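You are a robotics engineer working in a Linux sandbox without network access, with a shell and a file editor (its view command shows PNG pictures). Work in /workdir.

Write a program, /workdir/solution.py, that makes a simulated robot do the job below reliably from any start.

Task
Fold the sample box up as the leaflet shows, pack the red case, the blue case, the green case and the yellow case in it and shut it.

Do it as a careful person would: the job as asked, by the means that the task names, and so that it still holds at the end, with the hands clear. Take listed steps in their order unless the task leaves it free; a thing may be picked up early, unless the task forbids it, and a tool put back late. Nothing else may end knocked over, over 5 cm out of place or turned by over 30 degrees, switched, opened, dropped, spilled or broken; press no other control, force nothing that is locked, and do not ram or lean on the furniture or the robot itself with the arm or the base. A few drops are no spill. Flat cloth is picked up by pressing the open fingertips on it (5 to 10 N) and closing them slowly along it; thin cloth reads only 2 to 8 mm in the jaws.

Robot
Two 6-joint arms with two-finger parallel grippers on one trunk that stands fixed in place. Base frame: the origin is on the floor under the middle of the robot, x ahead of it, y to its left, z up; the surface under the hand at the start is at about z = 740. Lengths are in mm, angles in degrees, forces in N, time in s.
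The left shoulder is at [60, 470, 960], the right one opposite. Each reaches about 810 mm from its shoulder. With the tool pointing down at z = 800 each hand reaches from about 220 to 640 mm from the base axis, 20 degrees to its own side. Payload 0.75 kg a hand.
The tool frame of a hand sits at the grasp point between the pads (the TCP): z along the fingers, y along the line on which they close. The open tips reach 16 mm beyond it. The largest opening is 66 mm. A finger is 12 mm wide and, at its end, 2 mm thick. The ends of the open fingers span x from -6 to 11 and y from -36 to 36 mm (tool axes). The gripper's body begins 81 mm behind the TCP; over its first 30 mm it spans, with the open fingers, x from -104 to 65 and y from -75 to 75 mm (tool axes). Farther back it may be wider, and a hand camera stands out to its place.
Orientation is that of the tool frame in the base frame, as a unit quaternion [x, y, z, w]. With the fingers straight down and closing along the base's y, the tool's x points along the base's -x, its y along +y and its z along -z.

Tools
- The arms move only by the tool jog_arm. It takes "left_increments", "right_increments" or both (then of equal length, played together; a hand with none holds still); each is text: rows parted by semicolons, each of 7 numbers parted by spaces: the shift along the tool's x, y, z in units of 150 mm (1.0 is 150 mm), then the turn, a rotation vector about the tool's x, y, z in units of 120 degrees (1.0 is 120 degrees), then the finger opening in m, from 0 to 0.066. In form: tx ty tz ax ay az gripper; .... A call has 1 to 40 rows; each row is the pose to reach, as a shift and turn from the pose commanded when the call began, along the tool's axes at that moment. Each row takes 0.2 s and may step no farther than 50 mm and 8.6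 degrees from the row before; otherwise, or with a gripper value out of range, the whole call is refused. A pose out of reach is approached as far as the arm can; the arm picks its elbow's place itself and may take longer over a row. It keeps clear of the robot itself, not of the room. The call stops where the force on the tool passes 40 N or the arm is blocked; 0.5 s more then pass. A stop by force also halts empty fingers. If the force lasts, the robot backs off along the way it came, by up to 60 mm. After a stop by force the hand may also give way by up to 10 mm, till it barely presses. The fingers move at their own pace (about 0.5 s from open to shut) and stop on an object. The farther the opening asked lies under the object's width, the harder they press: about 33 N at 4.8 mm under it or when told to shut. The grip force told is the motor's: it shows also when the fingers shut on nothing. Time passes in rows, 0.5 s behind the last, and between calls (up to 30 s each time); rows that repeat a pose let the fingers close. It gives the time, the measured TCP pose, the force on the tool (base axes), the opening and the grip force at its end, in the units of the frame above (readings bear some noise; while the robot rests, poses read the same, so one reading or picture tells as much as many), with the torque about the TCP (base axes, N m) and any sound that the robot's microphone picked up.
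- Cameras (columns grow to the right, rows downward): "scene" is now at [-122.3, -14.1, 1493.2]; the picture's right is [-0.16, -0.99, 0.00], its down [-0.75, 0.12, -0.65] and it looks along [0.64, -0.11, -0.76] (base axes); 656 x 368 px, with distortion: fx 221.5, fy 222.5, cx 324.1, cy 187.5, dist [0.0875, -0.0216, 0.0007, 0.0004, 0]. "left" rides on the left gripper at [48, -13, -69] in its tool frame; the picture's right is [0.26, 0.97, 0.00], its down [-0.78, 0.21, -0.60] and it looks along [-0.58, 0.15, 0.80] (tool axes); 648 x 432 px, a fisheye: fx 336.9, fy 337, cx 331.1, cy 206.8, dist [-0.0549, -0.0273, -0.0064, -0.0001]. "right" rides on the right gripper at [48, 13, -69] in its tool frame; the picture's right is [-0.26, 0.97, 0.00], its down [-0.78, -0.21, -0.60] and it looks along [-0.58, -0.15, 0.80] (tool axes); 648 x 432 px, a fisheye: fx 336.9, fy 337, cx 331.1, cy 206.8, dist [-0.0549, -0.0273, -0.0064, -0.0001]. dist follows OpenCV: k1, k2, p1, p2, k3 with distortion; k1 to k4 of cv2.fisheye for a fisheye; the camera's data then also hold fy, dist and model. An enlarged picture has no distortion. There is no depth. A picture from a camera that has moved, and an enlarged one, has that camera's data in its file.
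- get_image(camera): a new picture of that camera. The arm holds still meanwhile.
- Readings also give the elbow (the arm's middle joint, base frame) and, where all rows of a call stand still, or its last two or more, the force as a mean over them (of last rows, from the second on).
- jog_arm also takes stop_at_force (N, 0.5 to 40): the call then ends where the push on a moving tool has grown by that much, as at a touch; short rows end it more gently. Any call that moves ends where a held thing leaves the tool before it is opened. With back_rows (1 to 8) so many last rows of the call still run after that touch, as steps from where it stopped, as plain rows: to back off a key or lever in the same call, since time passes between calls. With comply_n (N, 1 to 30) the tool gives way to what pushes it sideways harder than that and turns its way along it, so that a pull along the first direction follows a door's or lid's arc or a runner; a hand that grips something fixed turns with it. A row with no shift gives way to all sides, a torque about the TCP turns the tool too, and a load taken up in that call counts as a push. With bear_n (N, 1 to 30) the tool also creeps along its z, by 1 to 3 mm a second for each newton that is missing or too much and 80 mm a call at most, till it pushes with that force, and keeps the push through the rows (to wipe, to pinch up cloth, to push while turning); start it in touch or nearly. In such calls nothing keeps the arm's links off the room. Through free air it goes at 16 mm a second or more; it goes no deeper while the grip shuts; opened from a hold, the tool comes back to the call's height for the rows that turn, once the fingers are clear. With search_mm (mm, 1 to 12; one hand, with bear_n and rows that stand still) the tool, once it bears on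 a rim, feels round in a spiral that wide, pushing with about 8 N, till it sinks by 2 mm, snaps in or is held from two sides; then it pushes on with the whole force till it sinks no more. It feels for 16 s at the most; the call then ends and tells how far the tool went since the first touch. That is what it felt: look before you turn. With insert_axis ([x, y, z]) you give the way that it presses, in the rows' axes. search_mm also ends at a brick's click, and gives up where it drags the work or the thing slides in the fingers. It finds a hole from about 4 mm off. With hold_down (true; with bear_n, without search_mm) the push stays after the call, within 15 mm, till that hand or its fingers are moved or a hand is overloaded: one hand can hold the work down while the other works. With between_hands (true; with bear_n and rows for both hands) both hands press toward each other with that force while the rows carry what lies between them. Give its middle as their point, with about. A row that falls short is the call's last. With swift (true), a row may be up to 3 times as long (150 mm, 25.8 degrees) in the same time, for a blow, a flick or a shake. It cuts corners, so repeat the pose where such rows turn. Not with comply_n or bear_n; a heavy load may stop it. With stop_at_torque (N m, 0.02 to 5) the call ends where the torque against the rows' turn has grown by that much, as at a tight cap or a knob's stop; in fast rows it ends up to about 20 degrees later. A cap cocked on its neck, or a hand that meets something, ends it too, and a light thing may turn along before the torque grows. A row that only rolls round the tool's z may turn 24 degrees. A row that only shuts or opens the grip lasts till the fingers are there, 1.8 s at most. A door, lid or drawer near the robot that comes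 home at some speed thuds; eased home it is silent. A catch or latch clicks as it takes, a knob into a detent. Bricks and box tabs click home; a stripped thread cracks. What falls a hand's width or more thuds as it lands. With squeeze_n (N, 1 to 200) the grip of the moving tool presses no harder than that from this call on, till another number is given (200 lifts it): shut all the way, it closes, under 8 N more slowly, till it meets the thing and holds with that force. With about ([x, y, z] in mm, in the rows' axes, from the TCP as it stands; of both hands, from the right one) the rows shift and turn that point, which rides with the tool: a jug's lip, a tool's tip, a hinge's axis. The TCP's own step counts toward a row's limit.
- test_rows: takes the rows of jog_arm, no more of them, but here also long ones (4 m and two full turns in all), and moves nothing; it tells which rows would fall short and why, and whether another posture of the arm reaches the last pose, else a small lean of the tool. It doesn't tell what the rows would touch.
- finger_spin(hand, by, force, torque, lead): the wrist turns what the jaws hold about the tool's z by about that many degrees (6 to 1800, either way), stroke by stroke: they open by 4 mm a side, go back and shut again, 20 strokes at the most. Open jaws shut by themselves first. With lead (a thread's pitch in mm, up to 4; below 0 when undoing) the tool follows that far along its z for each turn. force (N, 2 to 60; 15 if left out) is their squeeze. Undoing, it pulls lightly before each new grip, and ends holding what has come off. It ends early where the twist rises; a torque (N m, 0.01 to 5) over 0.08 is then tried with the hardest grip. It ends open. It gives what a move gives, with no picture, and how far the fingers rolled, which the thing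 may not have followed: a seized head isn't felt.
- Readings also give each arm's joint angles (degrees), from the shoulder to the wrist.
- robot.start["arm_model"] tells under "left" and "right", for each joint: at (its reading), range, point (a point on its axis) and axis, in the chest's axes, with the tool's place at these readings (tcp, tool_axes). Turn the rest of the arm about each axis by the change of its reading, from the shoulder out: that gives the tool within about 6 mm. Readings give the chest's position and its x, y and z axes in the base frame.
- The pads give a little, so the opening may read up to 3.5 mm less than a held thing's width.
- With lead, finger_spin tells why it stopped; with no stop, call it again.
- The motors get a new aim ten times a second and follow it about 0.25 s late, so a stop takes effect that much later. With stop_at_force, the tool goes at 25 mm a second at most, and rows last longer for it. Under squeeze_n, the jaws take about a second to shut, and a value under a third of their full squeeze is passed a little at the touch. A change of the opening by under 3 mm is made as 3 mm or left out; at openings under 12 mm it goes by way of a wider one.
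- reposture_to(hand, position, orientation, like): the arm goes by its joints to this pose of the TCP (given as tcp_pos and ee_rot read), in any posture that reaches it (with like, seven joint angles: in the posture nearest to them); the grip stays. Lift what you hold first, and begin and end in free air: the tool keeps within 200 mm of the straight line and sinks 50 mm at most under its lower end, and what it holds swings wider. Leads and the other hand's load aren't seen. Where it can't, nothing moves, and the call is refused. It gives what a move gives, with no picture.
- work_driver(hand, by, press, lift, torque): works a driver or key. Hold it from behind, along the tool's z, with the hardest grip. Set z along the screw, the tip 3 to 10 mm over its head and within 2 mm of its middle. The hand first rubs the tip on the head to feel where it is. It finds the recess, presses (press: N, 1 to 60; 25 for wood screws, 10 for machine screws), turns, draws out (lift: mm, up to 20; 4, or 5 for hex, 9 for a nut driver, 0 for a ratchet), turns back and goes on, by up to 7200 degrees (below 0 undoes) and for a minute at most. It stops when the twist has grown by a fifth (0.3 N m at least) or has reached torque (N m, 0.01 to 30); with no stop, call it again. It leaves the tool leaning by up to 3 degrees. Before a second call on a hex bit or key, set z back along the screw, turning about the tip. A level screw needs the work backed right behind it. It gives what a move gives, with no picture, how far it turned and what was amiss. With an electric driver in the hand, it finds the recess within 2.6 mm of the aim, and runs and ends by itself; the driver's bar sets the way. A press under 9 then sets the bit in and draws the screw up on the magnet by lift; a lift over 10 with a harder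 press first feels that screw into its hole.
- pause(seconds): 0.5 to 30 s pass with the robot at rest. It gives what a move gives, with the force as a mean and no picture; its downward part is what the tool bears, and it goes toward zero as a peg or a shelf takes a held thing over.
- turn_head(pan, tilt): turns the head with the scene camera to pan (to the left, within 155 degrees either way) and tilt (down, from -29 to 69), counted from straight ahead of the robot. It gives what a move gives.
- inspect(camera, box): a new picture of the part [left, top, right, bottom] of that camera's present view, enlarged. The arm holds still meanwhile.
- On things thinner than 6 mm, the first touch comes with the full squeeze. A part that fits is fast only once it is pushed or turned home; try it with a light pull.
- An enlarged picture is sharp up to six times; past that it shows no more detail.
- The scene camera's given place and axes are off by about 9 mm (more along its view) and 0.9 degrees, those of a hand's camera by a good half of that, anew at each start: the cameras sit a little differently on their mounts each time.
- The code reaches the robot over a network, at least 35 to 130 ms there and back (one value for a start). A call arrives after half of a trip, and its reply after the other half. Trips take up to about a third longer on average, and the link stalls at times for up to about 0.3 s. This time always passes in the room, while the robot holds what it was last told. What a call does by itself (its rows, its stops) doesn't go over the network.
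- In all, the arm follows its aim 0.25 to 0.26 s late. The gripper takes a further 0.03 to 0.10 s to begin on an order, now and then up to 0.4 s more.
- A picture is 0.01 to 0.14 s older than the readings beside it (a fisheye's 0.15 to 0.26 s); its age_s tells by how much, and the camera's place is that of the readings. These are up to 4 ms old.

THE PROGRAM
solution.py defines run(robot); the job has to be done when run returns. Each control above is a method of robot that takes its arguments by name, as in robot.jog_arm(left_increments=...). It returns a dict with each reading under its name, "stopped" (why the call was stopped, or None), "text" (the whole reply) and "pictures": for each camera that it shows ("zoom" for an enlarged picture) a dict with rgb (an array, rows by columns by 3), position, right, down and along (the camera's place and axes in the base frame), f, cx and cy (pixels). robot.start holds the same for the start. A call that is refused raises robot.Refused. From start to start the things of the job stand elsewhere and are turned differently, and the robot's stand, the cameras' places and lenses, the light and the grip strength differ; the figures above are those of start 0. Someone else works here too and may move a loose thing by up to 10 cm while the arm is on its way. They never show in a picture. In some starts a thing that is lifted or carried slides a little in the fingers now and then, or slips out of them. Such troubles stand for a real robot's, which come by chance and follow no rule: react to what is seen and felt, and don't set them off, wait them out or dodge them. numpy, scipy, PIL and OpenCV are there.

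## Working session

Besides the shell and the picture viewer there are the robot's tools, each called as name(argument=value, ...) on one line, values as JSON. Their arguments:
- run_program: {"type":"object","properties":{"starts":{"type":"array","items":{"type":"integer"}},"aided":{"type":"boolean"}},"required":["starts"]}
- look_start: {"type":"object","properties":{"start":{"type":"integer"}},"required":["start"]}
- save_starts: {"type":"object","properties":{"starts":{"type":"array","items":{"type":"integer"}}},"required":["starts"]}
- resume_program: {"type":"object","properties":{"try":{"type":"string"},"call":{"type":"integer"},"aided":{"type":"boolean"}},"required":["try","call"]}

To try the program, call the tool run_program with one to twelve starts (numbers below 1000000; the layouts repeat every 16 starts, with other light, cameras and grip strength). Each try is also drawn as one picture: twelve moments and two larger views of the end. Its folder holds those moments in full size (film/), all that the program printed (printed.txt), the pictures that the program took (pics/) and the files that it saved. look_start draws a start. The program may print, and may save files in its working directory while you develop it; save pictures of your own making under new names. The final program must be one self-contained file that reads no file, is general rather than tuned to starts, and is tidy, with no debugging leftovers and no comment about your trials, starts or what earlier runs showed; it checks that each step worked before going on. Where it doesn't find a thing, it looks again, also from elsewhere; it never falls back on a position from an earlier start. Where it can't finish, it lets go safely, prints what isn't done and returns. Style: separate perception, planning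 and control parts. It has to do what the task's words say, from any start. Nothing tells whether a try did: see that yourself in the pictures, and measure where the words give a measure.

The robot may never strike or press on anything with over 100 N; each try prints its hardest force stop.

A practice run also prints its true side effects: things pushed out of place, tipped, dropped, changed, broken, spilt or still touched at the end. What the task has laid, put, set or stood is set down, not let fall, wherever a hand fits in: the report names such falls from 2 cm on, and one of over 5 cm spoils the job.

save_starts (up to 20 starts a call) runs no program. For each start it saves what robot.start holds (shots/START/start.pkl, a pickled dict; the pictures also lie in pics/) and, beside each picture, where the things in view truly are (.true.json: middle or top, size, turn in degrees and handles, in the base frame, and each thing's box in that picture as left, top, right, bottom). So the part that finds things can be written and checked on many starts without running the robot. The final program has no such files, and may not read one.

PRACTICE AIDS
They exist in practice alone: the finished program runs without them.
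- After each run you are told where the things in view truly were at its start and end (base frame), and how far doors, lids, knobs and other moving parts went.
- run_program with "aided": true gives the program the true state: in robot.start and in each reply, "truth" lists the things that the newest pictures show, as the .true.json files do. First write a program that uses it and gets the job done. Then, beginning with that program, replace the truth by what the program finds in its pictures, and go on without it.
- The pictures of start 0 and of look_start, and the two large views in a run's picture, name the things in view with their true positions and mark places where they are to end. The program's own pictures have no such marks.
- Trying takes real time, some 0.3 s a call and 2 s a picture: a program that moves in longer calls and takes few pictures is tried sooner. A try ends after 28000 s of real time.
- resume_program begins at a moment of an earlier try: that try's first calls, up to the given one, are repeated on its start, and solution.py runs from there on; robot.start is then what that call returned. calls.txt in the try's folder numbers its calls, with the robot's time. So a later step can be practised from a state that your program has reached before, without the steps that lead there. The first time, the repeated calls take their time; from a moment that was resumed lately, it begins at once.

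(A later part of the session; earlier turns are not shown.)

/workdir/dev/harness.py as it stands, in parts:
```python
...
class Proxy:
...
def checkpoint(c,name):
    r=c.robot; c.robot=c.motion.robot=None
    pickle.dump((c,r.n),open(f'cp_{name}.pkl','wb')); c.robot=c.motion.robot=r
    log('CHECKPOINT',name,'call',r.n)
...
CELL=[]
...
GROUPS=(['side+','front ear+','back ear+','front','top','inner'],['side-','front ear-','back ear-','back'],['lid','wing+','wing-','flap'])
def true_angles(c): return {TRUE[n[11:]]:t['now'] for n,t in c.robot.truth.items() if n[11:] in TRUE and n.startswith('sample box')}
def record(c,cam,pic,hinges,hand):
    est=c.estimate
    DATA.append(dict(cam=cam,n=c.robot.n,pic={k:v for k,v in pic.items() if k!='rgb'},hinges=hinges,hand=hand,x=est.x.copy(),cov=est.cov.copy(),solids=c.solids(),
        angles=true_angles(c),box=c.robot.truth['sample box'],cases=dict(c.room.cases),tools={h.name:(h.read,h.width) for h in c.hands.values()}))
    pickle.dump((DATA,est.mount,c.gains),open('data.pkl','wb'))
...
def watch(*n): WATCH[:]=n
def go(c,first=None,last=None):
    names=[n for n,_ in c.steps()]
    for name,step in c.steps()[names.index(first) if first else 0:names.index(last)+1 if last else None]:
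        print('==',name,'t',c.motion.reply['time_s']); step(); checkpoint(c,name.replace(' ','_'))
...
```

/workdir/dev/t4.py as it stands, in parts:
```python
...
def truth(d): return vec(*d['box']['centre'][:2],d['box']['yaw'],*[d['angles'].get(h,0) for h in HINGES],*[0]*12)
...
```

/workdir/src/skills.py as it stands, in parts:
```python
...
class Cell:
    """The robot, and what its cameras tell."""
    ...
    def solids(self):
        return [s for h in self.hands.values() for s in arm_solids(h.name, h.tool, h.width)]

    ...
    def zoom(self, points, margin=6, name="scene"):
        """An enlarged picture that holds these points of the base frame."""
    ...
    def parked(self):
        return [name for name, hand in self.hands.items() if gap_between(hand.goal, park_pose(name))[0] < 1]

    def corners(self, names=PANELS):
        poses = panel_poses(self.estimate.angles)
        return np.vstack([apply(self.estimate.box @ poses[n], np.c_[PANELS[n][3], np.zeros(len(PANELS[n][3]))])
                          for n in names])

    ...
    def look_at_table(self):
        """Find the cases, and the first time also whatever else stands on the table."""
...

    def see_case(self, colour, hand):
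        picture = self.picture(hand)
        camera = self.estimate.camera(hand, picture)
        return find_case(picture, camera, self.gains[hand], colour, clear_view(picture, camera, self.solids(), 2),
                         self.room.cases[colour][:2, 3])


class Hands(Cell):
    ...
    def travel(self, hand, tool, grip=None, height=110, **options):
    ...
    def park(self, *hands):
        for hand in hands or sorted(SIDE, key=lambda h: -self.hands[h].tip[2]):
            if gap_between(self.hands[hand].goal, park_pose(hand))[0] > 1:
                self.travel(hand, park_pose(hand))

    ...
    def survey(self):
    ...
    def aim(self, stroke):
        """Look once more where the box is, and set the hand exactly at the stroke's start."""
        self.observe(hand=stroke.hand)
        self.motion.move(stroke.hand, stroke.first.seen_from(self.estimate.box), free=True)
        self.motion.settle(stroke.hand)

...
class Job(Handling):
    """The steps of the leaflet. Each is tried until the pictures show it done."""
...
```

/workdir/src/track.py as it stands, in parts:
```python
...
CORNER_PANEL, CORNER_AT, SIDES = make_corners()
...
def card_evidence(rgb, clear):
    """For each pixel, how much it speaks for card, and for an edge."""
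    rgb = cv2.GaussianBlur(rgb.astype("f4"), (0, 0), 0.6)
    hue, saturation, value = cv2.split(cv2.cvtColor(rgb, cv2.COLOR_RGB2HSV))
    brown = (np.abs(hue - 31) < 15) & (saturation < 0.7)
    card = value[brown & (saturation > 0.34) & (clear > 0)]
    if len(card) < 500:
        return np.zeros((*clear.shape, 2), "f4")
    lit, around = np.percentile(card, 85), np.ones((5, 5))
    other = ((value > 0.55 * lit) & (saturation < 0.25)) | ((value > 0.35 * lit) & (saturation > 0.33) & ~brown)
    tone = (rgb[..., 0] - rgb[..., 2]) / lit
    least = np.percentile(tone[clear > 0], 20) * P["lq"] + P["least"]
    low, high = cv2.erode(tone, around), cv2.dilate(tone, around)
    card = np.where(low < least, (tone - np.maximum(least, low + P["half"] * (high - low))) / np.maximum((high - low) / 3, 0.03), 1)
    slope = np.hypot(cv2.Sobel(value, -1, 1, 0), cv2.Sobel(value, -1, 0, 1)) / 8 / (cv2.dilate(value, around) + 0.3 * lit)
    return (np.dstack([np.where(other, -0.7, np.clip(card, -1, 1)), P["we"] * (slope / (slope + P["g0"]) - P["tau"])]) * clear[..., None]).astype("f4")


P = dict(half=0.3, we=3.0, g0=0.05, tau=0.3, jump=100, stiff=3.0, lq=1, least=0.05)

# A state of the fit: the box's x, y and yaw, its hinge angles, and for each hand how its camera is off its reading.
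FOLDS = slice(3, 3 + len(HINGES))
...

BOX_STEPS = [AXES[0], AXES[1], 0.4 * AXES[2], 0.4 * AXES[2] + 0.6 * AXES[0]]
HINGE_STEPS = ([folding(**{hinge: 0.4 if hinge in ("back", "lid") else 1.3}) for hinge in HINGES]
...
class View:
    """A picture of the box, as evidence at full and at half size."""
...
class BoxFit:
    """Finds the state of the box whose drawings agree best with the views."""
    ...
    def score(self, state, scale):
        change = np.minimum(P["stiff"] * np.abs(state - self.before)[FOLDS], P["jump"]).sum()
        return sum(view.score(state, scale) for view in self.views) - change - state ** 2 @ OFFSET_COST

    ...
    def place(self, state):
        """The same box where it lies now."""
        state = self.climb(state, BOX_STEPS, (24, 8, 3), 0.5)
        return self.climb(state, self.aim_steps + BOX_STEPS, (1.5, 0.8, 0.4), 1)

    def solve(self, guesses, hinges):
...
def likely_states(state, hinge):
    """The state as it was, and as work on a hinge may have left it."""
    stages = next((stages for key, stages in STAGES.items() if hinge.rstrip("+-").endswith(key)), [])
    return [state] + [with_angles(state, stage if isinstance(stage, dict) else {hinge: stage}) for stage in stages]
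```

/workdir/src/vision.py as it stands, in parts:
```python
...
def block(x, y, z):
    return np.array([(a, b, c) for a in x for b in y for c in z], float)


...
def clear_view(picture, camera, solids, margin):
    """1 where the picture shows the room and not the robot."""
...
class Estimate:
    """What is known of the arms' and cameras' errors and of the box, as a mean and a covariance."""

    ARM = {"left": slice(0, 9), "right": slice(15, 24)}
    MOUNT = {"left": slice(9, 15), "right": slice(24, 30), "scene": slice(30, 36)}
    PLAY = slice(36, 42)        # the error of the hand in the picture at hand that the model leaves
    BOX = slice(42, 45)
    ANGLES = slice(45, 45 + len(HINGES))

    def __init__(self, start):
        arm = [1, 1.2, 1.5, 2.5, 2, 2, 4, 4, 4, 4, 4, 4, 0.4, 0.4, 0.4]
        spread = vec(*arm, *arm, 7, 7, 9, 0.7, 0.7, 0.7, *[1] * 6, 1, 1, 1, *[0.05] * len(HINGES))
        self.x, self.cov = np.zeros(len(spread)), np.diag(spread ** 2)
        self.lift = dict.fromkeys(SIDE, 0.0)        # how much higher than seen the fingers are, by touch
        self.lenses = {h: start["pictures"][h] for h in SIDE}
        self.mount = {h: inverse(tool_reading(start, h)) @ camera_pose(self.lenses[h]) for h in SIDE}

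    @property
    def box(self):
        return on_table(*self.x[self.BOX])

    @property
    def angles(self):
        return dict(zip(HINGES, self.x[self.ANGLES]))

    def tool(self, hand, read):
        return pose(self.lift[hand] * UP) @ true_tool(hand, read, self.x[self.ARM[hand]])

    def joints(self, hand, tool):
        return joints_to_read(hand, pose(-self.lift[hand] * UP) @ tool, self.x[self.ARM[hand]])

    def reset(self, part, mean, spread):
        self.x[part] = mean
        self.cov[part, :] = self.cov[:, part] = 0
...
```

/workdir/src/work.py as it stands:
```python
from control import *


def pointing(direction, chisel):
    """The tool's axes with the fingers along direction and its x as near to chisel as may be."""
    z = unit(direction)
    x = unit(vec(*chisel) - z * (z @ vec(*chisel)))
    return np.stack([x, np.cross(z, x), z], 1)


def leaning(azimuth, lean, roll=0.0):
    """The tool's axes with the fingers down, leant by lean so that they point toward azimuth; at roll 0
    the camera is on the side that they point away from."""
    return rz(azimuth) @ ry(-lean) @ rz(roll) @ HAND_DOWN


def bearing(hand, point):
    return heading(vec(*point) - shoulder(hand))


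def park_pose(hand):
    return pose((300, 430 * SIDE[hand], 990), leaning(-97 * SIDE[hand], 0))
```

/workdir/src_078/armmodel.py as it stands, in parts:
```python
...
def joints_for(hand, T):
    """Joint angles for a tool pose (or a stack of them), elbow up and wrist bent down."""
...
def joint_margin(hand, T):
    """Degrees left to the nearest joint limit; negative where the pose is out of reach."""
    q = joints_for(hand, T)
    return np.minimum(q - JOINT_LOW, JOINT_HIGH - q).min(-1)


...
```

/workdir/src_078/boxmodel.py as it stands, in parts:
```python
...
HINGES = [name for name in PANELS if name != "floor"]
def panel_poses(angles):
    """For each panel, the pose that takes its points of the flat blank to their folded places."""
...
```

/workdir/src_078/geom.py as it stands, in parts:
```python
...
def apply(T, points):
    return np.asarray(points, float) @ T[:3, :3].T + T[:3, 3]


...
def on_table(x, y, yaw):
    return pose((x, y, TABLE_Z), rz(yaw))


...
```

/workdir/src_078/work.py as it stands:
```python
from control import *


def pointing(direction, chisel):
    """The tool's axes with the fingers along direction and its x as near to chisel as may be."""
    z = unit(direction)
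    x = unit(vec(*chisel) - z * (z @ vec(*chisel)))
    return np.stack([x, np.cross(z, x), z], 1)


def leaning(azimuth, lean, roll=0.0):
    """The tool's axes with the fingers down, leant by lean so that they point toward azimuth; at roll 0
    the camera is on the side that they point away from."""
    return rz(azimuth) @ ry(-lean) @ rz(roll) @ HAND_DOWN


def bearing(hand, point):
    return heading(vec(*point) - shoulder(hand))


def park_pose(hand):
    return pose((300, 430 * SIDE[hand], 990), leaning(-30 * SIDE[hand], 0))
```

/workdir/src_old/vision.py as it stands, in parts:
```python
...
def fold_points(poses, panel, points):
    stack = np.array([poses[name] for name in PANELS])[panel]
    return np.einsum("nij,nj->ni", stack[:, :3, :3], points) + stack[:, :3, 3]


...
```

```bash
cd /workdir; sed -n 330,660p src/plan.py
```

```text
            point = (ry(-flap) @ (20 + up, 0, -opening / 2))[::2]
            T = frame @ jaws(point, 1, flap - 90, opening, flip, lean)
            return inverse(crease_frame("flap", along)) @ T
        yield Stroke(hand, crease_frame("flap", along), cost=abs(lean) + abs(along) / 9,
                     hover=[Way(at(0, 36, 26), 36)],
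                     pinch=[Way(at(0, 36), pace=10), Way(at(0, CARD), 0, rest=3)],
                     lift=[Way(at(a, CARD), pace=12) for a in (angle / 3, angle / 1.5, angle, angle / 1.5, angle * 0.42)],
                     leave=[Way(at(angle * 0.42, 30), 30, rest=1), Way(at(angle * 0.42, 30, 35))])


def behind_lid(back, lid, radius):
    """In the back wall's crease frame: (x, z) of a point on the outside of the lid."""
    return (ry(-back) @ (WALL_H, 0, 0) + ry(-back - lid) @ (radius, 0, -CARD / 2))[::2]


def back_strokes(start, end=94):
    """Slip the lower finger under the lid's end and raise it till the back wall stands."""
    reach = FLAP_V - WALL_V
    low = 0.38 * (reach * sin(start) - 3)
    for hand, along, lean, flip in variants((0, -30, 30), (0, 15, -15)):
        def at(point, back, push=0.0, pace=15):
            return Way(jaws(point, 1, -50 + max(back - 45, 0) / 2, 66, flip, lean), 66, ry(-back) @ (0, 0, push), pace)
        rise = [at(behind_lid(a, 0, 123 + a / 10), a, 1.6) for a in np.linspace(start + 4, end, 10)]
        yield Stroke(hand, crease_frame("back", along), cost=abs(lean) + abs(along) / 3,
                     hover=[at((reach + 22, low + 26), 0)],
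                     fold=[at((reach + 14, low), 0, pace=8), at((reach - 14, low), 0, pace=6)] + rise,
                     leave=[at(behind_lid(a, 0, 130), a) for a in (78, 62, 46, 32)]
                     + [at(behind_lid(32, 0, 190), 32), at(behind_lid(32, 0, 190) + (10, 70), 32)])


def lid_strokes(radius=86):
    """With the shut fingers behind the lid, stand the back wall up and carry the lid over and down."""
    for hand, along, lean, flip in variants((0, -30, 30), (0, 15, -15)):
        def at(point, push=(0, 0, 0), pace=12, rest=0):
            return Way(jaws(point, -1, -48, -3, flip, lean), 0, push, pace, rest)

        def behind(back, lid, r, pace=12):
            torque = crease_torque("lid", 90) - 65 * sin(lid)
            return at(behind_lid(back, lid, r), ry(-back - lid) @ (0, 0, torque / r), pace)
        shut = behind_lid(90, 90, radius - 6)
        yield Stroke(hand, crease_frame("back", along), cost=abs(lean) + abs(along) / 3,
                     hover=[at(behind_lid(30, 0, 190))],
                     fold=[at(behind_lid(26, 0, 120))] + [behind(a, 0, r) for a, r in ((45, 105), (60, 100), (75, 90))]
                     + [behind(90, a, radius - 8 + a / 8) for a in np.linspace(0, 58, 6)],
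                     low=[behind(90, 67, radius, 5)],
                     press=[at(shut, (-1, 0, -6), 3), at(shut, (-2, 0, -12), 3, 2)],
                     leave=[at(shut, pace=3), at(shut + (0, 12), pace=4), at(shut + (12, 60))])


def wall_strokes(force=22):
    """Press on the top of the front wall, leaning away from the lid; then push the edge of the lid's flap
    in over the wall with the upright back of a finger."""
    for hand, along, lean, flip in variants((0, -40, 40), (0, 15, -15)):
        def at(shift, tilt, push=(0, 0, 0), pace=4, rest=0):
            return Way(jaws(vec(0, WALL_H + CARD / 2) + shift, -1, -tilt, 0, flip, lean), 0, push, pace, rest)
        yield Stroke(hand, crease_frame("front", along), cost=abs(lean) / 3 + abs(along) / 5, hover=[at((-5, 9), 42)],
                     press=[at((-5, 0), 42, (-3, 0, -force / 2)), at((-5, 0), 42, (-6, 0, -force), rest=1)],
                     off=[at((-5, 0), 42, (0, 0, -5)), at((3, 5), 42), at((40, 12), 42, pace=10), at((40, 6), 22, pace=10)],
                     brace=[at((x, 6), 22, (-push, 0, 0), 4) for x, push in ((10, 0), (2, 1), (-6, 2.5), (-13, 3.5))],
                     leave=[at((0, 8), 22), at((25, 20), 22, pace=8)])


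LEANS = [(0, 0)] + [(azimuth, lean) for lean in (15, 30) for azimuth in range(0, 360, 45)]


def hold_strokes(spots, force=22):
    """Press the card on the table with the shut fingers."""
    for hand, spot, (azimuth, lean), roll in itertools.product(SIDE, spots, LEANS, (0, 90, 180, 270)):
        R = leaning(azimuth, lean, roll)
        T = tip_at((*spot, CARD + TIP_HALF_WIDTH * abs(R[2, 0])), R)
        yield Stroke(hand, cost=lean / 3 + 3 * spots.index(spot), hover=[Way(raised(T, 9), 0)],
                     press=[Way(T, force=(0, 0, -force), pace=4, rest=1)], leave=[Way(raised(T, 15), pace=5)])


def clamp_strokes(force=22):
    """Pinch a side at its foot so that it stands upright, and press the box on the table."""
    for side in ("side+", "side-"):
        for hand, (along, away), flip in itertools.product(SIDE, ((45, 0), (34, 15), (18, 28)), (1, -1)):
            lean = -away if "+" in side else away

            def at(x, z, opening):
                return jaws((x, z), -1, 3, opening, flip, lean)
            yield Stroke(hand, crease_frame(side, along), cost=abs(lean) / 3,
                         hover=[Way(at(-8, 52, 36), 36)],
                         reach=[Way(at(-8, 4, 36), pace=10)],
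                         pinch=[Way(at(-CARD / 2, 4, CARD), 0, pace=4, rest=4)],
                         press=[Way(at(-CARD / 2, CARD / 2, CARD), force=(0, 0, -force), pace=4, rest=1)],
                         leave=[Way(at(-CARD / 2, 5, CARD), pace=4), Way(at(-8, 6, 20), 20, rest=1),
                                Way(at(-8, 52, 20), pace=12)])


CASE_LEANS = (0, 10, -10, 20, -20, 35, -35, 50, -50)


def case_grip(lean):
    """The tool in a case's frame, closing along its x."""
    return tip_at((0, 0, 5 + TIP_HALF_WIDTH * abs(sin(lean))), leaning(90, lean))


def packed_pose(colour):
    return pose((*CASE_SPOTS[colour], CARD))


def put_strokes(colour, hand):
    for lean, yaw in itertools.product(CASE_LEANS[:5], (0, 180)):
        T = packed_pose(colour) @ pose(R=rz(yaw)) @ case_grip(lean)
        yield Stroke(hand, cost=abs(lean), put=[Way(T, 52)])


class Task:
    """The ways in which one hand may do a piece of work, and in which the other may hold the box meanwhile.
    clear(stroke) tells whether a holder keeps off the box; the arms stay the gap apart."""

    def __init__(self, workers, holders=(), clear=lambda stroke: True, gap=22, lever_cost=0.0):
        self.workers, self.holders, self.gap, self.lever_cost = list(workers), list(holders), gap, lever_cost
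        self.clear = functools.cache(clear)
        self.apart = functools.cache(hands_apart)

    def margins(self, strokes, boxes, room):
        return np.array([stroke.margin(boxes, room) for stroke in strokes]).reshape(-1, len(boxes))

    def go_together(self, worker, holder, box):
        if worker.hand == holder.hand or not self.clear(holder) or self.apart(worker, holder) < self.gap:
            return False
        held = arm_points(holder.hand, box @ holder.runs["press"][-1].tool, 0)
        return all(arms_apart(held, arm_points(worker.hand, box @ T, opening)) >= self.gap for T, opening in worker.keys)

    def levers(self):
        """How far each holder is from the line along which each worker pushes."""
        tips = np.array([apply(holder.first.tool, TIP) for holder in self.holders])
        return np.array([np.abs(apply(inverse(worker.frame), tips)[:, 1]) for worker in self.workers])

    def pick(self, working, holding, boxes, least):
        """Given their margins, the best worker and holder for all of these poses of the box, or None."""
        def costs(strokes, margins):
            return np.where(margins >= least, [stroke.cost for stroke in strokes] - np.minimum(margins, 25), np.inf)
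        cost = costs(self.workers, working)
        if not self.holders:
            return (self.workers[cost.argmin()], None) if cost.min() < np.inf else None
        cost = cost[:, None] + costs(self.holders, holding) + self.lever_cost * self.levers
        pairs = np.argwhere(cost < np.inf)
        for i, j in pairs[np.argsort(cost[cost < np.inf])]:
            if all(self.go_together(self.workers[i], self.holders[j], box) for box in boxes):
                return self.workers[i], self.holders[j]
        return None

    def choice(self, boxes, room, least):
        return self.pick(*(self.margins(strokes, boxes, room).min(1) for strokes in (self.workers, self.holders)), boxes, least)

    def choices(self, boxes, room, least):
        """The choice for each of the box's poses in turn."""
        working, holding = (self.margins(strokes, boxes, room) for strokes in (self.workers, self.holders))
        return (self.pick(working[:, k], holding[:, k], [box], least) for k, box in enumerate(boxes))


def blank_shadow(angles):
    return Shadow(rim_points(angles)[::2], lambda points: points[:, :2])


def slide_between(start, boxes, f):
    """The poses that a fraction f of straight slides from one pose of the box leads to."""
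    a = vec(*start[:2, 3], heading(start[:, 0]))
    return np.array([on_table(*(a + f * (vec(*box[:2, 3], heading(box[:, 0])) - a))) for box in boxes])


def find_place(task, later, box, angles, room, first_yaw):
    """Where to slide the box to for a task, and for as many of the later ones as may be."""
    yaw = heading(box[:, 0])
    yaws = {yaw} | {y for y in first_yaw + np.arange(-24, 25, 8.0) if abs(y) < max(abs(yaw), 10) and abs(y - yaw) > 4}
    places = np.array(list(itertools.product(np.arange(280, 490, 12.5), np.arange(-215, 130, 15.0), yaws)))
    boxes = np.array([on_table(*place) for place in places])
    blank = blank_shadow(angles)
    keep = (room.clearance(boxes, blank) > 8) & (task.margins(task.workers, boxes, room).max(0) >= 8)
    places, boxes = places[keep], boxes[keep]
    if not len(boxes):
        raise Failed("there is no place where the hands reach the box")
    blocked = room.in_the_way(boxes, blank, 24)
    passable = np.ones(len(boxes), bool)
    for f in np.linspace(0, 1, 8)[1:-1]:
        between = slide_between(box, boxes, f)
        passable &= room.clearance(between, blank) > min(room.clearance(box[None], blank)[0] - 2, 4)
        blocked |= room.in_the_way(between, blank, 8)
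    cost = (0.5 * np.linalg.norm(places[:, :2] - box[:2, 3], axis=1) + 2 * np.abs(places[:, 2]) + 70 * blocked.sum(1)
            + 4 * np.maximum(22 - task.margins(task.workers, boxes, room).max(0), 0))
    for rank, other in enumerate(later):
        cost += 50 / (1 + rank / 3) * (other.margins(other.workers, boxes, room).max(0) < 14)
    order = [k for k in np.argsort(cost) if passable[k]]
    for least in (14, 8):
        for first in range(0, len(order), 120):
            batch = order[first:first + 120]
            for k, chosen in zip(batch, task.choices(boxes[batch], room, least)):
                if chosen:
                    return boxes[k]
    raise Failed("there is no place where the hands reach the box")


def sweep_between(hand, a, b):
    """Poses from a to b with the tip on a straight line, turned as the joints would turn."""
    q, tips = [joints_for(hand, T) for T in (a, b)], [apply(T, TIP) for T in (a, b)]
    count = int(max(np.abs(q[1] - q[0]).max() / 20, np.linalg.norm(tips[1] - tips[0]) / 45)) + 1
    return [tip_at(tips[0] + f * (tips[1] - tips[0]), tool_at(hand, q[0] + f * (q[1] - q[0]))[:3, :3])
            for f in np.arange(1, count) / count] + [b]


def find_route(hand, start, goal, height, room_at):
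    """Poses that lift a hand, carry it over and lower it. room_at(pose) is below 0 where it would be too near to something."""
    best = (-np.inf,)
    for top in TABLE_Z + height + np.array([0, 60, 120]):
        a, b = raised_to(start, top), raised_to(goal, top)
        enough = min(0, room_at(a) - 3, room_at(b) - 3) if top == TABLE_Z + height else 0
        detours = [[pose(rz(azimuth) @ (130, 0, 0)) @ end] for azimuth in range(0, 360, 45) for end in (b, a)]
        for detour in [[]] + detours:
            corners = [a, *detour, b]
            poses = [a] + [T for pair in zip(corners, corners[1:]) for T in sweep_between(hand, *pair)]
            least = 0.0
            for T in poses:
                least = min(least, room_at(T), 20 * joint_margin(hand, T))
                if least < min(best[0], -8):
                    break
            if least >= max(enough, -8):
                return poses + [goal]
            if least > best[0]:
                best = (least, poses + [goal])
    return best[1]


def find_case_move(case, targets, room_at):
    """The hand and the grip (the tool in the case's frame) that take a case to the first of the targets that
    any grip serves. room_at(hand, pose, opening) is below 0 where a hand would be too near to something."""
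    def usable(hand, T):
        return all(joint_margin(hand, P) > 4 and room_at(hand, P, 58) > 0 for P in (T, raised(T, 65), T @ pose((0, 0, -60))))

    picks = [(hand, quarter, lean) for lean in CASE_LEANS for hand in SIDE for quarter in (0, 90, 180, 270)
             if usable(hand, case @ pose(R=rz(quarter)) @ case_grip(lean))]
    for target in targets:
        moves = []
        for (hand, quarter, lean), half in itertools.product(picks, (0, 180)):
            pick, put = (T @ case_grip(lean) for T in (case @ pose(R=rz(quarter)), target @ pose(R=rz(half))))
            if joint_margin(hand, put) > 4:
                swing = np.abs(joints_for(hand, put) - joints_for(hand, pick)).max()
                margin = min(joint_margin(hand, pick), joint_margin(hand, put), 12)
                moves.append((abs(lean) + swing / 15 - margin, len(moves), hand, pick, put))
        for _, _, hand, pick, put in sorted(moves):
            if room_at(hand, put, 50) > 0 and joint_margin(hand, raised(put, 65)) > 4:
                return hand, pick, put
    return None


def spare_places(colour, box, taken, room):
    """Poses at which a case lies handy, off the box and away from the taken points, the best first."""
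    xy = np.array(list(itertools.product(np.arange(260, 560, 20.0), np.arange(-520, 521, 20.0))))
    away = np.minimum(cKDTree(taken).query(xy)[0],
                      distance_to_block((xy - box[:2, 3]) @ box[:2, :2], vec(-130, -150), vec(130, 280)))
    free = (away > 58) & (room.free(xy) > 70)
    for other, case in room.cases.items():
        free &= (np.linalg.norm(xy - case[:2, 3], axis=1) > 85) | (other == colour)
    here = room.cases[colour][:2, 3]
    cost = 0.2 * np.linalg.norm(xy - here, axis=1) - np.minimum(away, 130) + 0.3 * np.abs(xy[:, 0] - 380)
    return [on_table(*xy[k], yaw) for k in np.argsort(cost) if free[k] for yaw in (0, 90)][:80]


class Flap:
    """A flap that is folded up from the table: its width, the places along it to work at, the angle to
    sweep it to and the force to press it with, the least angle to rest at, and where to hold the card."""

    def __init__(self, width, alongs, end, press, enough, spots):
        self.width, self.alongs, self.end, self.press, self.enough, self.spots = width, alongs, end, press, enough, spots


ON_FLOOR = [(0, 45), (0, -45), (0, 100), (0, -100)]
ON_LID = [(0, 190), (0, 150), (0, 230), (40, 150), (-40, 150), (0, 100)]
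FLAPS = {**{"side" + tag: Flap(WALL_H, (-55, 0, 55), 141, 10, 72, ON_FLOOR) for tag in "+-"},
         **{"wing" + tag: Flap(37.5, (205, 185, 225), 153, 16, 90.5, ON_LID) for tag in "+-"},
         "flap": Flap(36, (0, -45, 45), 112, 7, 58, ON_LID)}


@functools.cache
def crack_task(hinge):
    if hinge == "top":
        return Task(crack_strokes(hinge, TOP_V - INNER_END_V, (0,)))
    return Task(crack_strokes(hinge, FLAPS[hinge].width, FLAPS[hinge].alongs))


def keeps_off(states, cases=()):
    """A test whether a stroke keeps off the box in these states, and off these cases in it."""
    return lambda stroke: (all(box_clearance(stroke.points, angles) > 10 for angles in states)
                           and all(case_clearance(stroke.points, case) > 2.5 for case in cases))


def sweep_task(hinge, angles):
    flap = FLAPS[hinge]
    return Task(sweep_strokes(hinge, flap.width, flap.alongs, max(angles[hinge], 14), flap.end, flap.press),
                hold_strokes(flap.spots), keeps_off([{**angles, hinge: flap.end - 5}]), lever_cost=0.25)


def ear_task(ear, angles):
    """The back ears are turned farther, so that they rest square and let the back wall up."""
    end, height = (139, 8) if "front" in ear else (158, 26)
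    return Task(ear_strokes(ear, end, angles[ear], height), hold_strokes([(0, 30), (0, -30), (0, 100), (0, -100)]),
                keeps_off([angles, {**angles, ear: 90}, {**angles, ear: end}]))


def slide_tasks(angles, cases):
    """Ways to slide the box: with one hand on the floor and one on the lid, which also turns it, or with one."""
    clear = keeps_off([angles], cases)
    on_floor = [stroke for stroke in hold_strokes([(0, -30), (0, 30)], 12) if clear(stroke)]
    if angles["back"] > 3:
        return [Task(on_floor)]
    return [Task(on_floor, hold_strokes([(0, 190), (0, 230), (0, 150)], 12), clear, gap=35), Task(on_floor)]


@functools.cache
def roll_task(front=0, top=0, inner=0):
    return Task(roll_strokes(front, top, inner), clamp_strokes(), gap=14.5)


@functools.cache
def lid_task():
    return Task(lid_strokes(), wall_strokes())
```

```bash
cd /workdir; cat dev/harness.py; cat dev/t4.py; cat dev/data.py; cat dev/log.sh; ls runs | tail -20
```

```text
import sys, os, pickle, time, builtins, traceback
sys.path.insert(0,'/workdir/src')
from skills import *
np.set_printoptions(precision=1, suppress=True, linewidth=170)
OUT=open('out.txt','w')
def log(*a): builtins._print(*[round(float(v),2) if isinstance(v,(float,np.floating)) else v for v in a],file=OUT,flush=True)
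if not hasattr(builtins,'_print'): builtins._print=builtins.print
builtins.print=log
TRUE={'front wall':'front','wall top':'top','inner wall':'inner','back wall':'back','lid':'lid','lid flap':'flap'}
for w,t in (('left','-'),('right','+')):
    TRUE.update({w+' side':'side'+t,w+' front ear':'front ear'+t,w+' back ear':'back ear'+t,w+' lid wing':'wing'+t})
class Proxy:
    def __init__(s,robot,n=0): s.r=robot; s.n=n; s.start=robot.start; s.Refused=robot.Refused; s.truth={}; s.fresh={}; s.note(robot.start); s.hist=[]
    def note(s,r):
        s.fresh={}
        for t in r.get('truth',[]): s.truth[t['name']]=t; s.fresh[t['name']]=t
    def __getattr__(s,k):
        f=getattr(s.r,k)
        def g(**kw):
            s.n+=1; r=f(**kw); s.note(r); return r
        return g
    def angles(s): return {TRUE[n[11:]]:round(t['now'],1) for n,t in s.fresh.items() if n[11:] in TRUE and n.startswith('sample box')}
    def box(s):
        t=s.fresh.get('sample box'); return t and (t['centre'],t['yaw'],t['tilt'])
def checkpoint(c,name):
    r=c.robot; c.robot=c.motion.robot=None
    pickle.dump((c,r.n),open(f'cp_{name}.pkl','wb')); c.robot=c.motion.robot=r
    log('CHECKPOINT',name,'call',r.n)
def restore(robot,path):
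    c,n=pickle.load(open('/workdir/runs/'+path,'rb')); c.robot=c.motion.robot=Proxy(robot,n); CELL.append(c)
    c.estimate.__dict__.setdefault('lift',dict.fromkeys(SIDE,0.0))
    c.estimate.__dict__.setdefault('lenses',{h:robot.start['pictures'].get(h) for h in SIDE} if 'pictures' in robot.start else {})
    for h in c.hands.values(): h.__dict__.setdefault('touches',0)
    return c
CELL=[]
SHOTS=[]
def shot(c,label='',cam='scene',pts=None):
    if cam=='scene': pic=c.zoom(c.corners() if pts is None else pts,8)
    else: pic=c.picture(cam)
    im=cv2.resize((255*(pic['rgb']/255)**.75).astype('u1'),(520,320),interpolation=cv2.INTER_AREA).copy(); cv2.putText(im,label,(5,18),0,.55,(255,255,0),2); SHOTS.append(im)
    S=SHOTS[-9:]; S=S+[im*0]*(-len(S)%3)
    cv2.imwrite('sheet.png',np.vstack([np.hstack(S[i:i+3]) for i in range(0,len(S),3)])[...,::-1])
def state(c,h,label=''):
    H=c.hands[h]; B=inverse(c.estimate.box)
    log(label,h,'tip',apply(B,H.tip),'goal',apply(B@H.goal,TIP),'F',B[:3,:3]@H.felt,'w',H.width,{k:v for k,v in c.robot.angles().items() if abs(v)>.25},c.robot.box())
def guarded(f):
    def run(robot):
        try: f(robot)
        except Exception: log(traceback.format_exc())
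        if CELL: checkpoint(CELL[-1],'end')
    return run
def sync(c,label='',show=False):
    """box pose from the scene camera, hinge angles from the truth"""
    est=c.estimate
    pic=c.zoom(c.corners(),10)
    for n,t in c.robot.truth.items():
        if n[11:] in TRUE and n.startswith('sample box'): est.expect(TRUE[n[11:]],t['now'],0.05)
    est.box_may_have_moved(8,3)
    r=est.see_box('scene',pic,c.solids(),(24,16,10,6,4,3,3))
    print('sync',label,int(r[0]),r[1],est.x[est.BOX],c.robot.box(),' '.join('%s:%d'%(k.replace('front ear','fe').replace('back ear','be'),round(v)) for k,v in est.angles.items() if abs(v)>1.6))
    if show: keep(pic,label)
    return est.box
def keep(pic,label):
    im=cv2.resize((255*(pic['rgb']/255)**.75).astype('u1'),(520,320),interpolation=cv2.INTER_AREA).copy(); cv2.putText(im,label,(5,18),0,.55,(255,255,0),2); SHOTS.append(im)
    S=SHOTS[-9:]; S=S+[im*0]*(-len(S)%3)
    cv2.imwrite('sheet.png',np.vstack([np.hstack(S[i:i+3]) for i in range(0,len(S),3)])[...,::-1])
def cheat(c):
    b=c.robot.truth['sample box']; c.estimate.reset(c.estimate.BOX,(b['centre'][0]+4,b['centre'][1]+1,b['yaw']),(3,3,1))
SERVO=[]
_take=Motion.take
def take(self,reply):
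    _take(self,reply)
    for n,h in self.hands.items():
        if h.command is not None and not reply.get('stopped'): SERVO.append((n,h.command.copy(),h.read.copy(),h.felt.copy(),vec(*reply[n+'_moment']),vec(*reply[n+'_joint angles'])))
    return reply
WATCH=[]
def peek(c,names):
    c.zoom(c.corners(names),2); A=c.robot.angles()
    return {n:A.get(n) for n in names} if len(names)<2 else [A.get(n) for n in names]+[c.robot.box() and c.robot.box()[0][:2]]
def note(c,stroke,run):
    H=c.hands[stroke.hand]; C=inverse(c.estimate.box@stroke.frame)
    print('  ',stroke.hand[0],run,'tip',apply(C,H.tip),'off',apply(C,H.tip)-apply(C@H.goal,TIP),'F',C[:3,:3]@H.felt,'w',H.width,c.motion.reply[stroke.hand+'_grasp_force'],c.motion.reply.get('heard') or '',peek(c,WATCH) if WATCH else '')
DATA=[]
GROUPS=(['side+','front ear+','back ear+','front','top','inner'],['side-','front ear-','back ear-','back'],['lid','wing+','wing-','flap'])
def true_angles(c): return {TRUE[n[11:]]:t['now'] for n,t in c.robot.truth.items() if n[11:] in TRUE and n.startswith('sample box')}
def record(c,cam,pic,hinges,hand):
    est=c.estimate
    DATA.append(dict(cam=cam,n=c.robot.n,pic={k:v for k,v in pic.items() if k!='rgb'},hinges=hinges,hand=hand,x=est.x.copy(),cov=est.cov.copy(),solids=c.solids(),
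        angles=true_angles(c),box=c.robot.truth['sample box'],cases=dict(c.room.cases),tools={h.name:(h.read,h.width) for h in c.hands.values()}))
    pickle.dump((DATA,est.mount,c.gains),open('data.pkl','wb'))
def short(A): return ' '.join('%s:%d'%(k.replace('front ear','fe').replace('back ear','be'),round(v)) for k,v in A.items() if abs(v)>1.6)
def observe(c,*hinges,hand=None):
    est=c.estimate; before=c.corners()
    if hinges:
        for names in GROUPS: c.zoom(c.corners(names),2)
    pic=c.zoom(np.vstack([c.corners(),apply(est.box,rim_points(true_angles(c)))]),14); record(c,'scene',pic,hinges,hand)
    for n,a in true_angles(c).items(): est.expect(n,a,0.05)
    b=c.robot.truth['sample box']; t=vec(*b['centre'][:2],b['yaw'])
    if not hasattr(c,'bias'): c.bias=est.x[est.BOX]-t
    est.reset(est.BOX,t+c.bias,(4,4,1.5))
    r=est.see_box('scene',pic,c.solids(),(6,4,3,3))
    old=getattr(c,'said',{}); ch={k:v for k,v in est.angles.items() if abs(v-old.get(k,0))>2.5 or k in hinges}
    if hinges or not hand: print('sync',est.x[est.BOX].round(),'tilt',b['tilt'],short(ch)); c.said={**old,**ch}
    for h in c.parked(): record(c,h,c.zoom(np.vstack([before,c.corners()]),12,h),hinges,hand)
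    if all(gap_between(h.goal,park_pose(h.name))[0]<5 for h in c.hands.values()): c.look_at_table()
def dev(c):
    c.__class__=Job; Job.note=note; Job.observe=observe
    return c
def watch(*n): WATCH[:]=n
def go(c,first=None,last=None):
    names=[n for n,_ in c.steps()]
    for name,step in c.steps()[names.index(first) if first else 0:names.index(last)+1 if last else None]:
        print('==',name,'t',c.motion.reply['time_s']); step(); checkpoint(c,name.replace(' ','_'))
def again(c,task):
    """the worker and holder of a task that the hands are at"""
    def near(strokes,way): return min(strokes,key=lambda s:sum(gap_between(c.estimate.box@way(s).tool,c.hands[s.hand].goal)))
    h=near(task.holders,lambda s:s.runs['press'][-1])
    return min((s for s in task.workers if s.hand!=h.hand),key=lambda s:min(sum(gap_between(c.estimate.box@w.tool,c.hands[s.hand].goal)) for r in s.runs.values() for w in r)),h
def each(c,w,run,**o):
    for k in range(len(w.runs[run])): c.do(w,run,part=slice(k,k+1),**o)
def restore_any(robot,name):
    import glob
    best=[]
    start=os.getcwd(); 
    for k,p in enumerate(sorted(glob.glob(f'/workdir/runs/*/cp_{name}.pkl'),reverse=True)[:14]):
        try: c,n=pickle.load(open(p,'rb'))
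        except Exception: continue
        r=c.motion.reply
        best.append((0.01*k+abs(r['time_s']-robot.start['time_s'])+sum(np.abs(np.array(r[h+'_tcp_pos'])-robot.start[h+'_tcp_pos']).sum() for h in SIDE),p[14:]))
    best.sort(); log('restored',best[:2]); return restore(robot,best[0][1])
from data import *
from track import *
import track,time
from multiprocessing import Pool
cv2.setNumThreads(1)
RUNS=['089_start1','089_start6','089_start9','089_start14']
def groups(run):
    D,m,g=load(run); G=[]
    for k,d in enumerate(D):
        if d['cam']=='scene': G.append([])
        G[-1].append(d)
    return G
def case_solids(d): return [apply(c,block((-22,22),(-22,22),(0,22))) for c in d['cases'].values()]
def views_of(run,grp,pts):
    D,m,g=load(run); e=est_of(run,D[0]); V=[]
    for d in grp:
        p=pic(d); cam=e.camera(d['cam'],p)
        V.append(View(d['cam'],p,cam,g[d['cam']],clear_view(p,cam,d['solids']+case_solids(d),4),pts))
    return V
def truth(d): return vec(*d['box']['centre'][:2],d['box']['yaw'],*[d['angles'].get(h,0) for h in HINGES],*[0]*12)
def pts_of(states): return np.vstack([apply(on_table(*s[:3]),rim_points(dict(zip(HINGES,s[FOLDS]))))[::5] for s in states])
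def one(run):
    out=[]; state=None
    for k,grp in enumerate(groups(run)):
        d=grp[0]; T=truth(d)
        if state is None: state=np.r_[d['x'][42:],np.zeros(12)]; bias=state[:3]-T[:3]
        if d['hand'] and ONLY: continue
        if not d['hinges'] and not d['hand'] and np.abs(d['x'][42:44]-state[:2]).max()>15: state[:3]=d['x'][42:45]
        t=time.time(); hs=d['hinges']; guesses=likely_states(state,hs[0]) if hs else [state]
        V=views_of(run,grp,pts_of(guesses))
        F=BoxFit(V,state)
        new=F.place(state) if d['hand'] else F.solve(guesses,hs)
        T[:3]+=bias
        out.append((run,k,hs,d['hand'],new,T,time.time()-t,len(V),0)); state=new.copy()
    return out
ONLY=True
if __name__=='__main__':
    for a in sys.argv[1:]:
        k,v=a.split('='); 
        if k=='all': ONLY=False
        else: P[k]=float(v)
    R=sum(Pool(2).map(one,RUNS,1),[])
    pickle.dump(R,open('t4.pkl','wb'))
    N=['x','y','yaw']+HINGES
    for run,k,hs,hand,new,T,t,n,ds in R:
        if hs:
            E=dict(zip(N,zip(new,T))); E['ti']=tuple(a+b for a,b in zip(E['top'],E['inner']))
            bad=[h for h in list(hs)+['ti']*('top' in hs) if abs(E[h][0]-E[h][1])>2.5 and h not in('top','inner')]
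            if bad or np.abs(new-T)[:2].max()>4 or n<3: print(run,k,(new-T)[:3],' '.join('%s %.0f/%.0f'%(h,*E[h]) for h in hs),new[17:][[2,3,4,5,8,9,10,11]])
    A=np.array([(r[4]-r[5])[:3] for r in R if r[3]])
    if len(A):
        print('aim',len(A),A.mean(0),A.std(0),np.abs(A).max(0))
        for a,b in zip(R,R[1:]):
            dd=(b[4]-b[5]-a[4]+a[5])[:3]
            if b[3] and np.abs(dd*(1,1,2)).max()>2.2: print(b[0],b[1],b[3],dd,b[7])
    E=np.array([r[4]-r[5] for r in R])
    print(len(R),'t',np.mean([r[6] for r in R]),np.mean([r[7] for r in R]))
    print(' '.join('%s %.1f/%.0f'%(n,np.sqrt(np.mean(E[:,i]**2)),np.abs(E[:,i]).max()) for i,n in enumerate(N)))
import pickle,sys,os,glob,json
sys.path.insert(0,'/workdir/src')
from skills import *
np.set_printoptions(precision=1, suppress=True, linewidth=170)
@functools.cache
def load(run):
    D,m,g=pickle.load(open(f'/workdir/runs/{run}/data.pkl','rb'))
    calls=[int(l.split()[0]) for l in open(f'/workdir/runs/{run}/calls.txt') if l.split()[-1] in('get_image','inspect')]
    files=sorted((f for f in glob.glob(f'/workdir/runs/{run}/pics/*.png') if not os.path.basename(f).startswith('000')),key=lambda f:int(os.path.basename(f).split('_')[0]))
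    F=dict(zip(calls[::-1],files[::-1]))
    for d in D: d['file']=F[d['n']]
    return D,m,g
def pic(d):
    return dict(d['pic'],rgb=cv2.imread(d['file'])[...,::-1].copy())
def est_of(run,d):
    e=Estimate.__new__(Estimate); e.x,e.cov,e.mount,e.lift=d['x'].copy(),d['cov'].copy(),load(run)[1],dict.fromkeys(SIDE,0.0); return e
def sheet(ims,path,cols=3,size=(640,420),gamma=1):
    S=[]
    for im in ims:
        s=min(size[0]/im.shape[1],size[1]/im.shape[0]); r=cv2.resize(im,None,fx=s,fy=s,interpolation=cv2.INTER_AREA if s<1 else cv2.INTER_LINEAR)[:size[1],:size[0]]
        o=np.zeros((size[1],size[0],3),'u1'); o[:r.shape[0],:r.shape[1]]=r; S.append(o)
    S+=[S[0]*0]*(-len(S)%cols)
    cv2.imwrite(path,np.vstack([np.hstack(S[i:i+cols]) for i in range(0,len(S),cols)])[...,::-1])
def label(im,t):
    im=im.copy(); cv2.putText(im,t,(5,22),0,.7,(255,255,0),2); return im
d=$(ls -d /workdir/runs/*/ | tail -${1:-1}); for r in $d; do echo $r; cat ${r}out.txt | cut -c1-200 | grep -v "leave\|^ *~\|CHECK"; cp ${r}sheet.png /workdir/s.png 2>/dev/null; done
076_start5
077_start0
078_start0
079_start0
080_start2
081_start2
082_start2
083_start2
084_start2
085_start2
086_start0
086_start3
086_start5
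086_start6
087_start5
088_start5
089_start1
089_start14
089_start6
089_start9
```

```bash
cd /workdir; cp -r src src_089; python - <<'E'
import re
p='src/track.py'; s=open(p).read()
s=s.replace('''    least = np.percentile(tone[clear > 0], 20) * P["lq"] + P["least"]
    low, high = cv2.erode(tone, around), cv2.dilate(tone, around)
    card = np.where(low < least, (tone - np.maximum(least, low + P["half"] * (high - low))) / np.maximum((high - low) / 3, 0.03), 1)
    slope = np.hypot(cv2.Sobel(value, -1, 1, 0), cv2.Sobel(value, -1, 0, 1)) / 8 / (cv2.dilate(value, around) + 0.3 * lit)
    return (np.dstack([np.where(other, -0.7, np.clip(card, -1, 1)), P["we"] * (slope / (slope + P["g0"]) - P["tau"])]) * clear[..., None]).astype("f4")


P = dict(half=0.3, we=3.0, g0=0.05, tau=0.3, jump=100, stiff=3.0, lq=1, least=0.05)
''','''    least = np.percentile(tone[clear > 0], 20) + 0.05
    low, high = cv2.erode(tone, around), cv2.dilate(tone, around)
    card = np.where(low < least, (tone - np.maximum(least, low + 0.3 * (high - low))) / np.maximum((high - low) / 3, 0.03), 1)
    slope = np.hypot(cv2.Sobel(value, -1, 1, 0), cv2.Sobel(value, -1, 0, 1)) / 8 / (cv2.dilate(value, around) + 0.3 * lit)
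    evidence = np.dstack([np.where(other, -0.7, np.clip(card, -1, 1)), 3 * (slope / (slope + 0.05) - 0.3)])
    return (evidence * clear[..., None]).astype("f4")

''')
s=s.replace('''np.minimum(P["stiff"] * np.abs(state - self.before)[FOLDS], P["jump"])''','''np.minimum(3 * np.abs(state - self.before)[FOLDS], 100)''')
s=s.replace('''BOX_STEPS = [''','''def state_corners(state):
    """The corners of the box in the base frame."""
    poses = panel_poses(dict(zip(HINGES, state[FOLDS])))
    return apply(on_table(*state[:3]), fold_points(poses, CORNER_PANEL, CORNER_AT))


BOX_STEPS = [''')
open(p,'w').write(s)
p='src/work.py'; s=open(p).read()
s=s.replace('leaning(-97 * SIDE[hand], 0)','leaning(-85 * SIDE[hand], 18)')
open(p,'w').write(s)
p='src/vision.py'; s=open(p).read()
s=s.replace('''    ANGLES = slice(45, 45 + len(HINGES))
''','''    ANGLES = slice(45, 45 + len(HINGES))
    WHOLE_BOX = slice(BOX.start, ANGLES.stop)
''')
s=s.replace('''        self.lenses = {''','''        self.offsets = np.zeros(12)                 # how the cameras of the parked hands are off beyond that
        self.lenses = {''')
s=s.replace('''    def tool(self, hand, read):''','''    @property
    def state(self):
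        return np.r_[self.x[self.WHOLE_BOX], self.offsets]

    @state.setter
    def state(self, state):
        self.x[self.WHOLE_BOX], self.offsets = state[:-12], state[-12:]

    def tool(self, hand, read):''')
open(p,'w').write(s)
p='src/skills.py'; s=open(p).read()
s=s.replace('''    def see_case(self''','''    def view(self, name, points):
        picture = self.zoom(points, 13, name)
        camera = self.estimate.camera(name, picture)
        cases = [apply(case, block((-22, 22), (-22, 22), (0, 22))) for case in self.room.cases.values()]
        return View(name, picture, camera, self.gains[name], clear_view(picture, camera, self.solids() + cases, 4), points)

    def observe(self, *hinges, place_only=False):
        """Look where the box lies now and how it is folded; these hinges have been worked on."""
        est = self.estimate
        for _ in range(4):
            before = est.state
            guesses = likely_states(before, hinges[0]) if hinges else [before]
            points = np.vstack([state_corners(guess) for guess in guesses])
            fit = BoxFit([self.view(name, points) for name in ["scene"] + self.parked()], before)
            est.state = fit.place(before) if place_only else fit.solve(guesses, hinges)
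            if np.abs(est.state - before)[:3] @ (1, 1, 3) < 16:
                break
        if len(self.parked()) == 2:
            self.look_at_table()

    def see_case(self''')
s=s.replace('self.observe(hand=stroke.hand)','self.observe(place_only=True)')
s=s.replace('self.travel(hand, park_pose(hand))','self.travel(hand, park_pose(hand), WIDE_OPEN)')
open(p,'w').write(s)

p='dev/harness.py'; s=open(p).read()
a=s.index('def observe(c,'); b=s.index('def watch(')
s=s[:a]+'''_view=Cell.view
def view(c,name,points):
    V=_view(c,name,points); record(c,name,V.whole,*c.asked); return V
_init=View.__init__
def vinit(s,name,picture,*a): _init(s,name,picture,*a); s.whole=picture
View.__init__=vinit
def observe(c,*hinges,place_only=False):
    est=c.estimate; c.asked=(hinges,place_only)
    if hinges:
        for names in GROUPS: c.zoom(c.corners(names),2)
    t0=time.process_time()
    Cell.observe(c,*hinges,place_only=place_only)
    if 'sample box' not in c.robot.truth: return
    b=c.robot.truth['sample box']; t=vec(*b['centre'][:2],b['yaw'])
    if not hasattr(c,'bias'): c.bias=est.x[est.BOX]-t
    A=true_angles(c); E=est.angles; d=est.x[est.BOX]-t-c.bias
    old=getattr(c,'said',{}); ch=[k for k,v in A.items() if (abs(v-E[k])>4 and (abs(v-old.get(k,(0,0))[0])>2.5 or abs(E[k]-old.get(k,(0,0))[1])>2.5)) or k in hinges]
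    if hinges or not place_only or np.abs(d*(1,1,2)).max()>3:
        print('aim ' if place_only else 'sync',est.x[est.BOX].round(),'err',d,('tilt %.0f'%b['tilt'])*(b['tilt']>1),' '.join('%s:%.0f/%.0f'%(k.replace('front ear','fe').replace('back ear','be'),E[k],A[k]) for k in ch)); c.said={**old,**{k:(A[k],E[k]) for k in ch}}
def dev(c):
    c.__class__=Job; Job.note=note; Job.observe=observe; Job.view=view
    return c
'''+s[b:]
s=s.replace("box=c.robot.truth['sample box'],cases","box=c.robot.truth.get('sample box'),offsets=est.offsets.copy(),cases")
s=s.replace("    for h in c.hands.values(): h.__dict__","    c.estimate.__dict__.setdefault('offsets',np.zeros(12))\n    for h in c.hands.values(): h.__dict__")
open(p,'w').write(s)
E
cat > solution.py <<'E'
import sys; sys.path.insert(0,'/workdir/dev')
from harness import *
@guarded
def run(robot):
    c=dev(Job(Proxy(robot))); CELL.append(c); c.survey(); checkpoint(c,'survey'); go(c)
E
cd dev; python -c "
import sys; sys.path.insert(0,'/workdir/src')
from skills import *
for h in SIDE: print(joint_margin(h,park_pose(h)), joints_for(h,park_pose(h)))
"; df -h /workdir | tail -1; du -sh /workdir/runs
```

```text
42.963159899782184 [  5.23745687 -21.32053737 127.0368401  -18.64480264  75.14439013
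  95.19379712]
42.963159899782184 [ -5.23745687 -21.32053737 127.0368401   18.64480264  75.14439013
 -95.19379712]
/dev/vda        252G  4.3G   77G   6% /
2.8G	/workdir/runs
```

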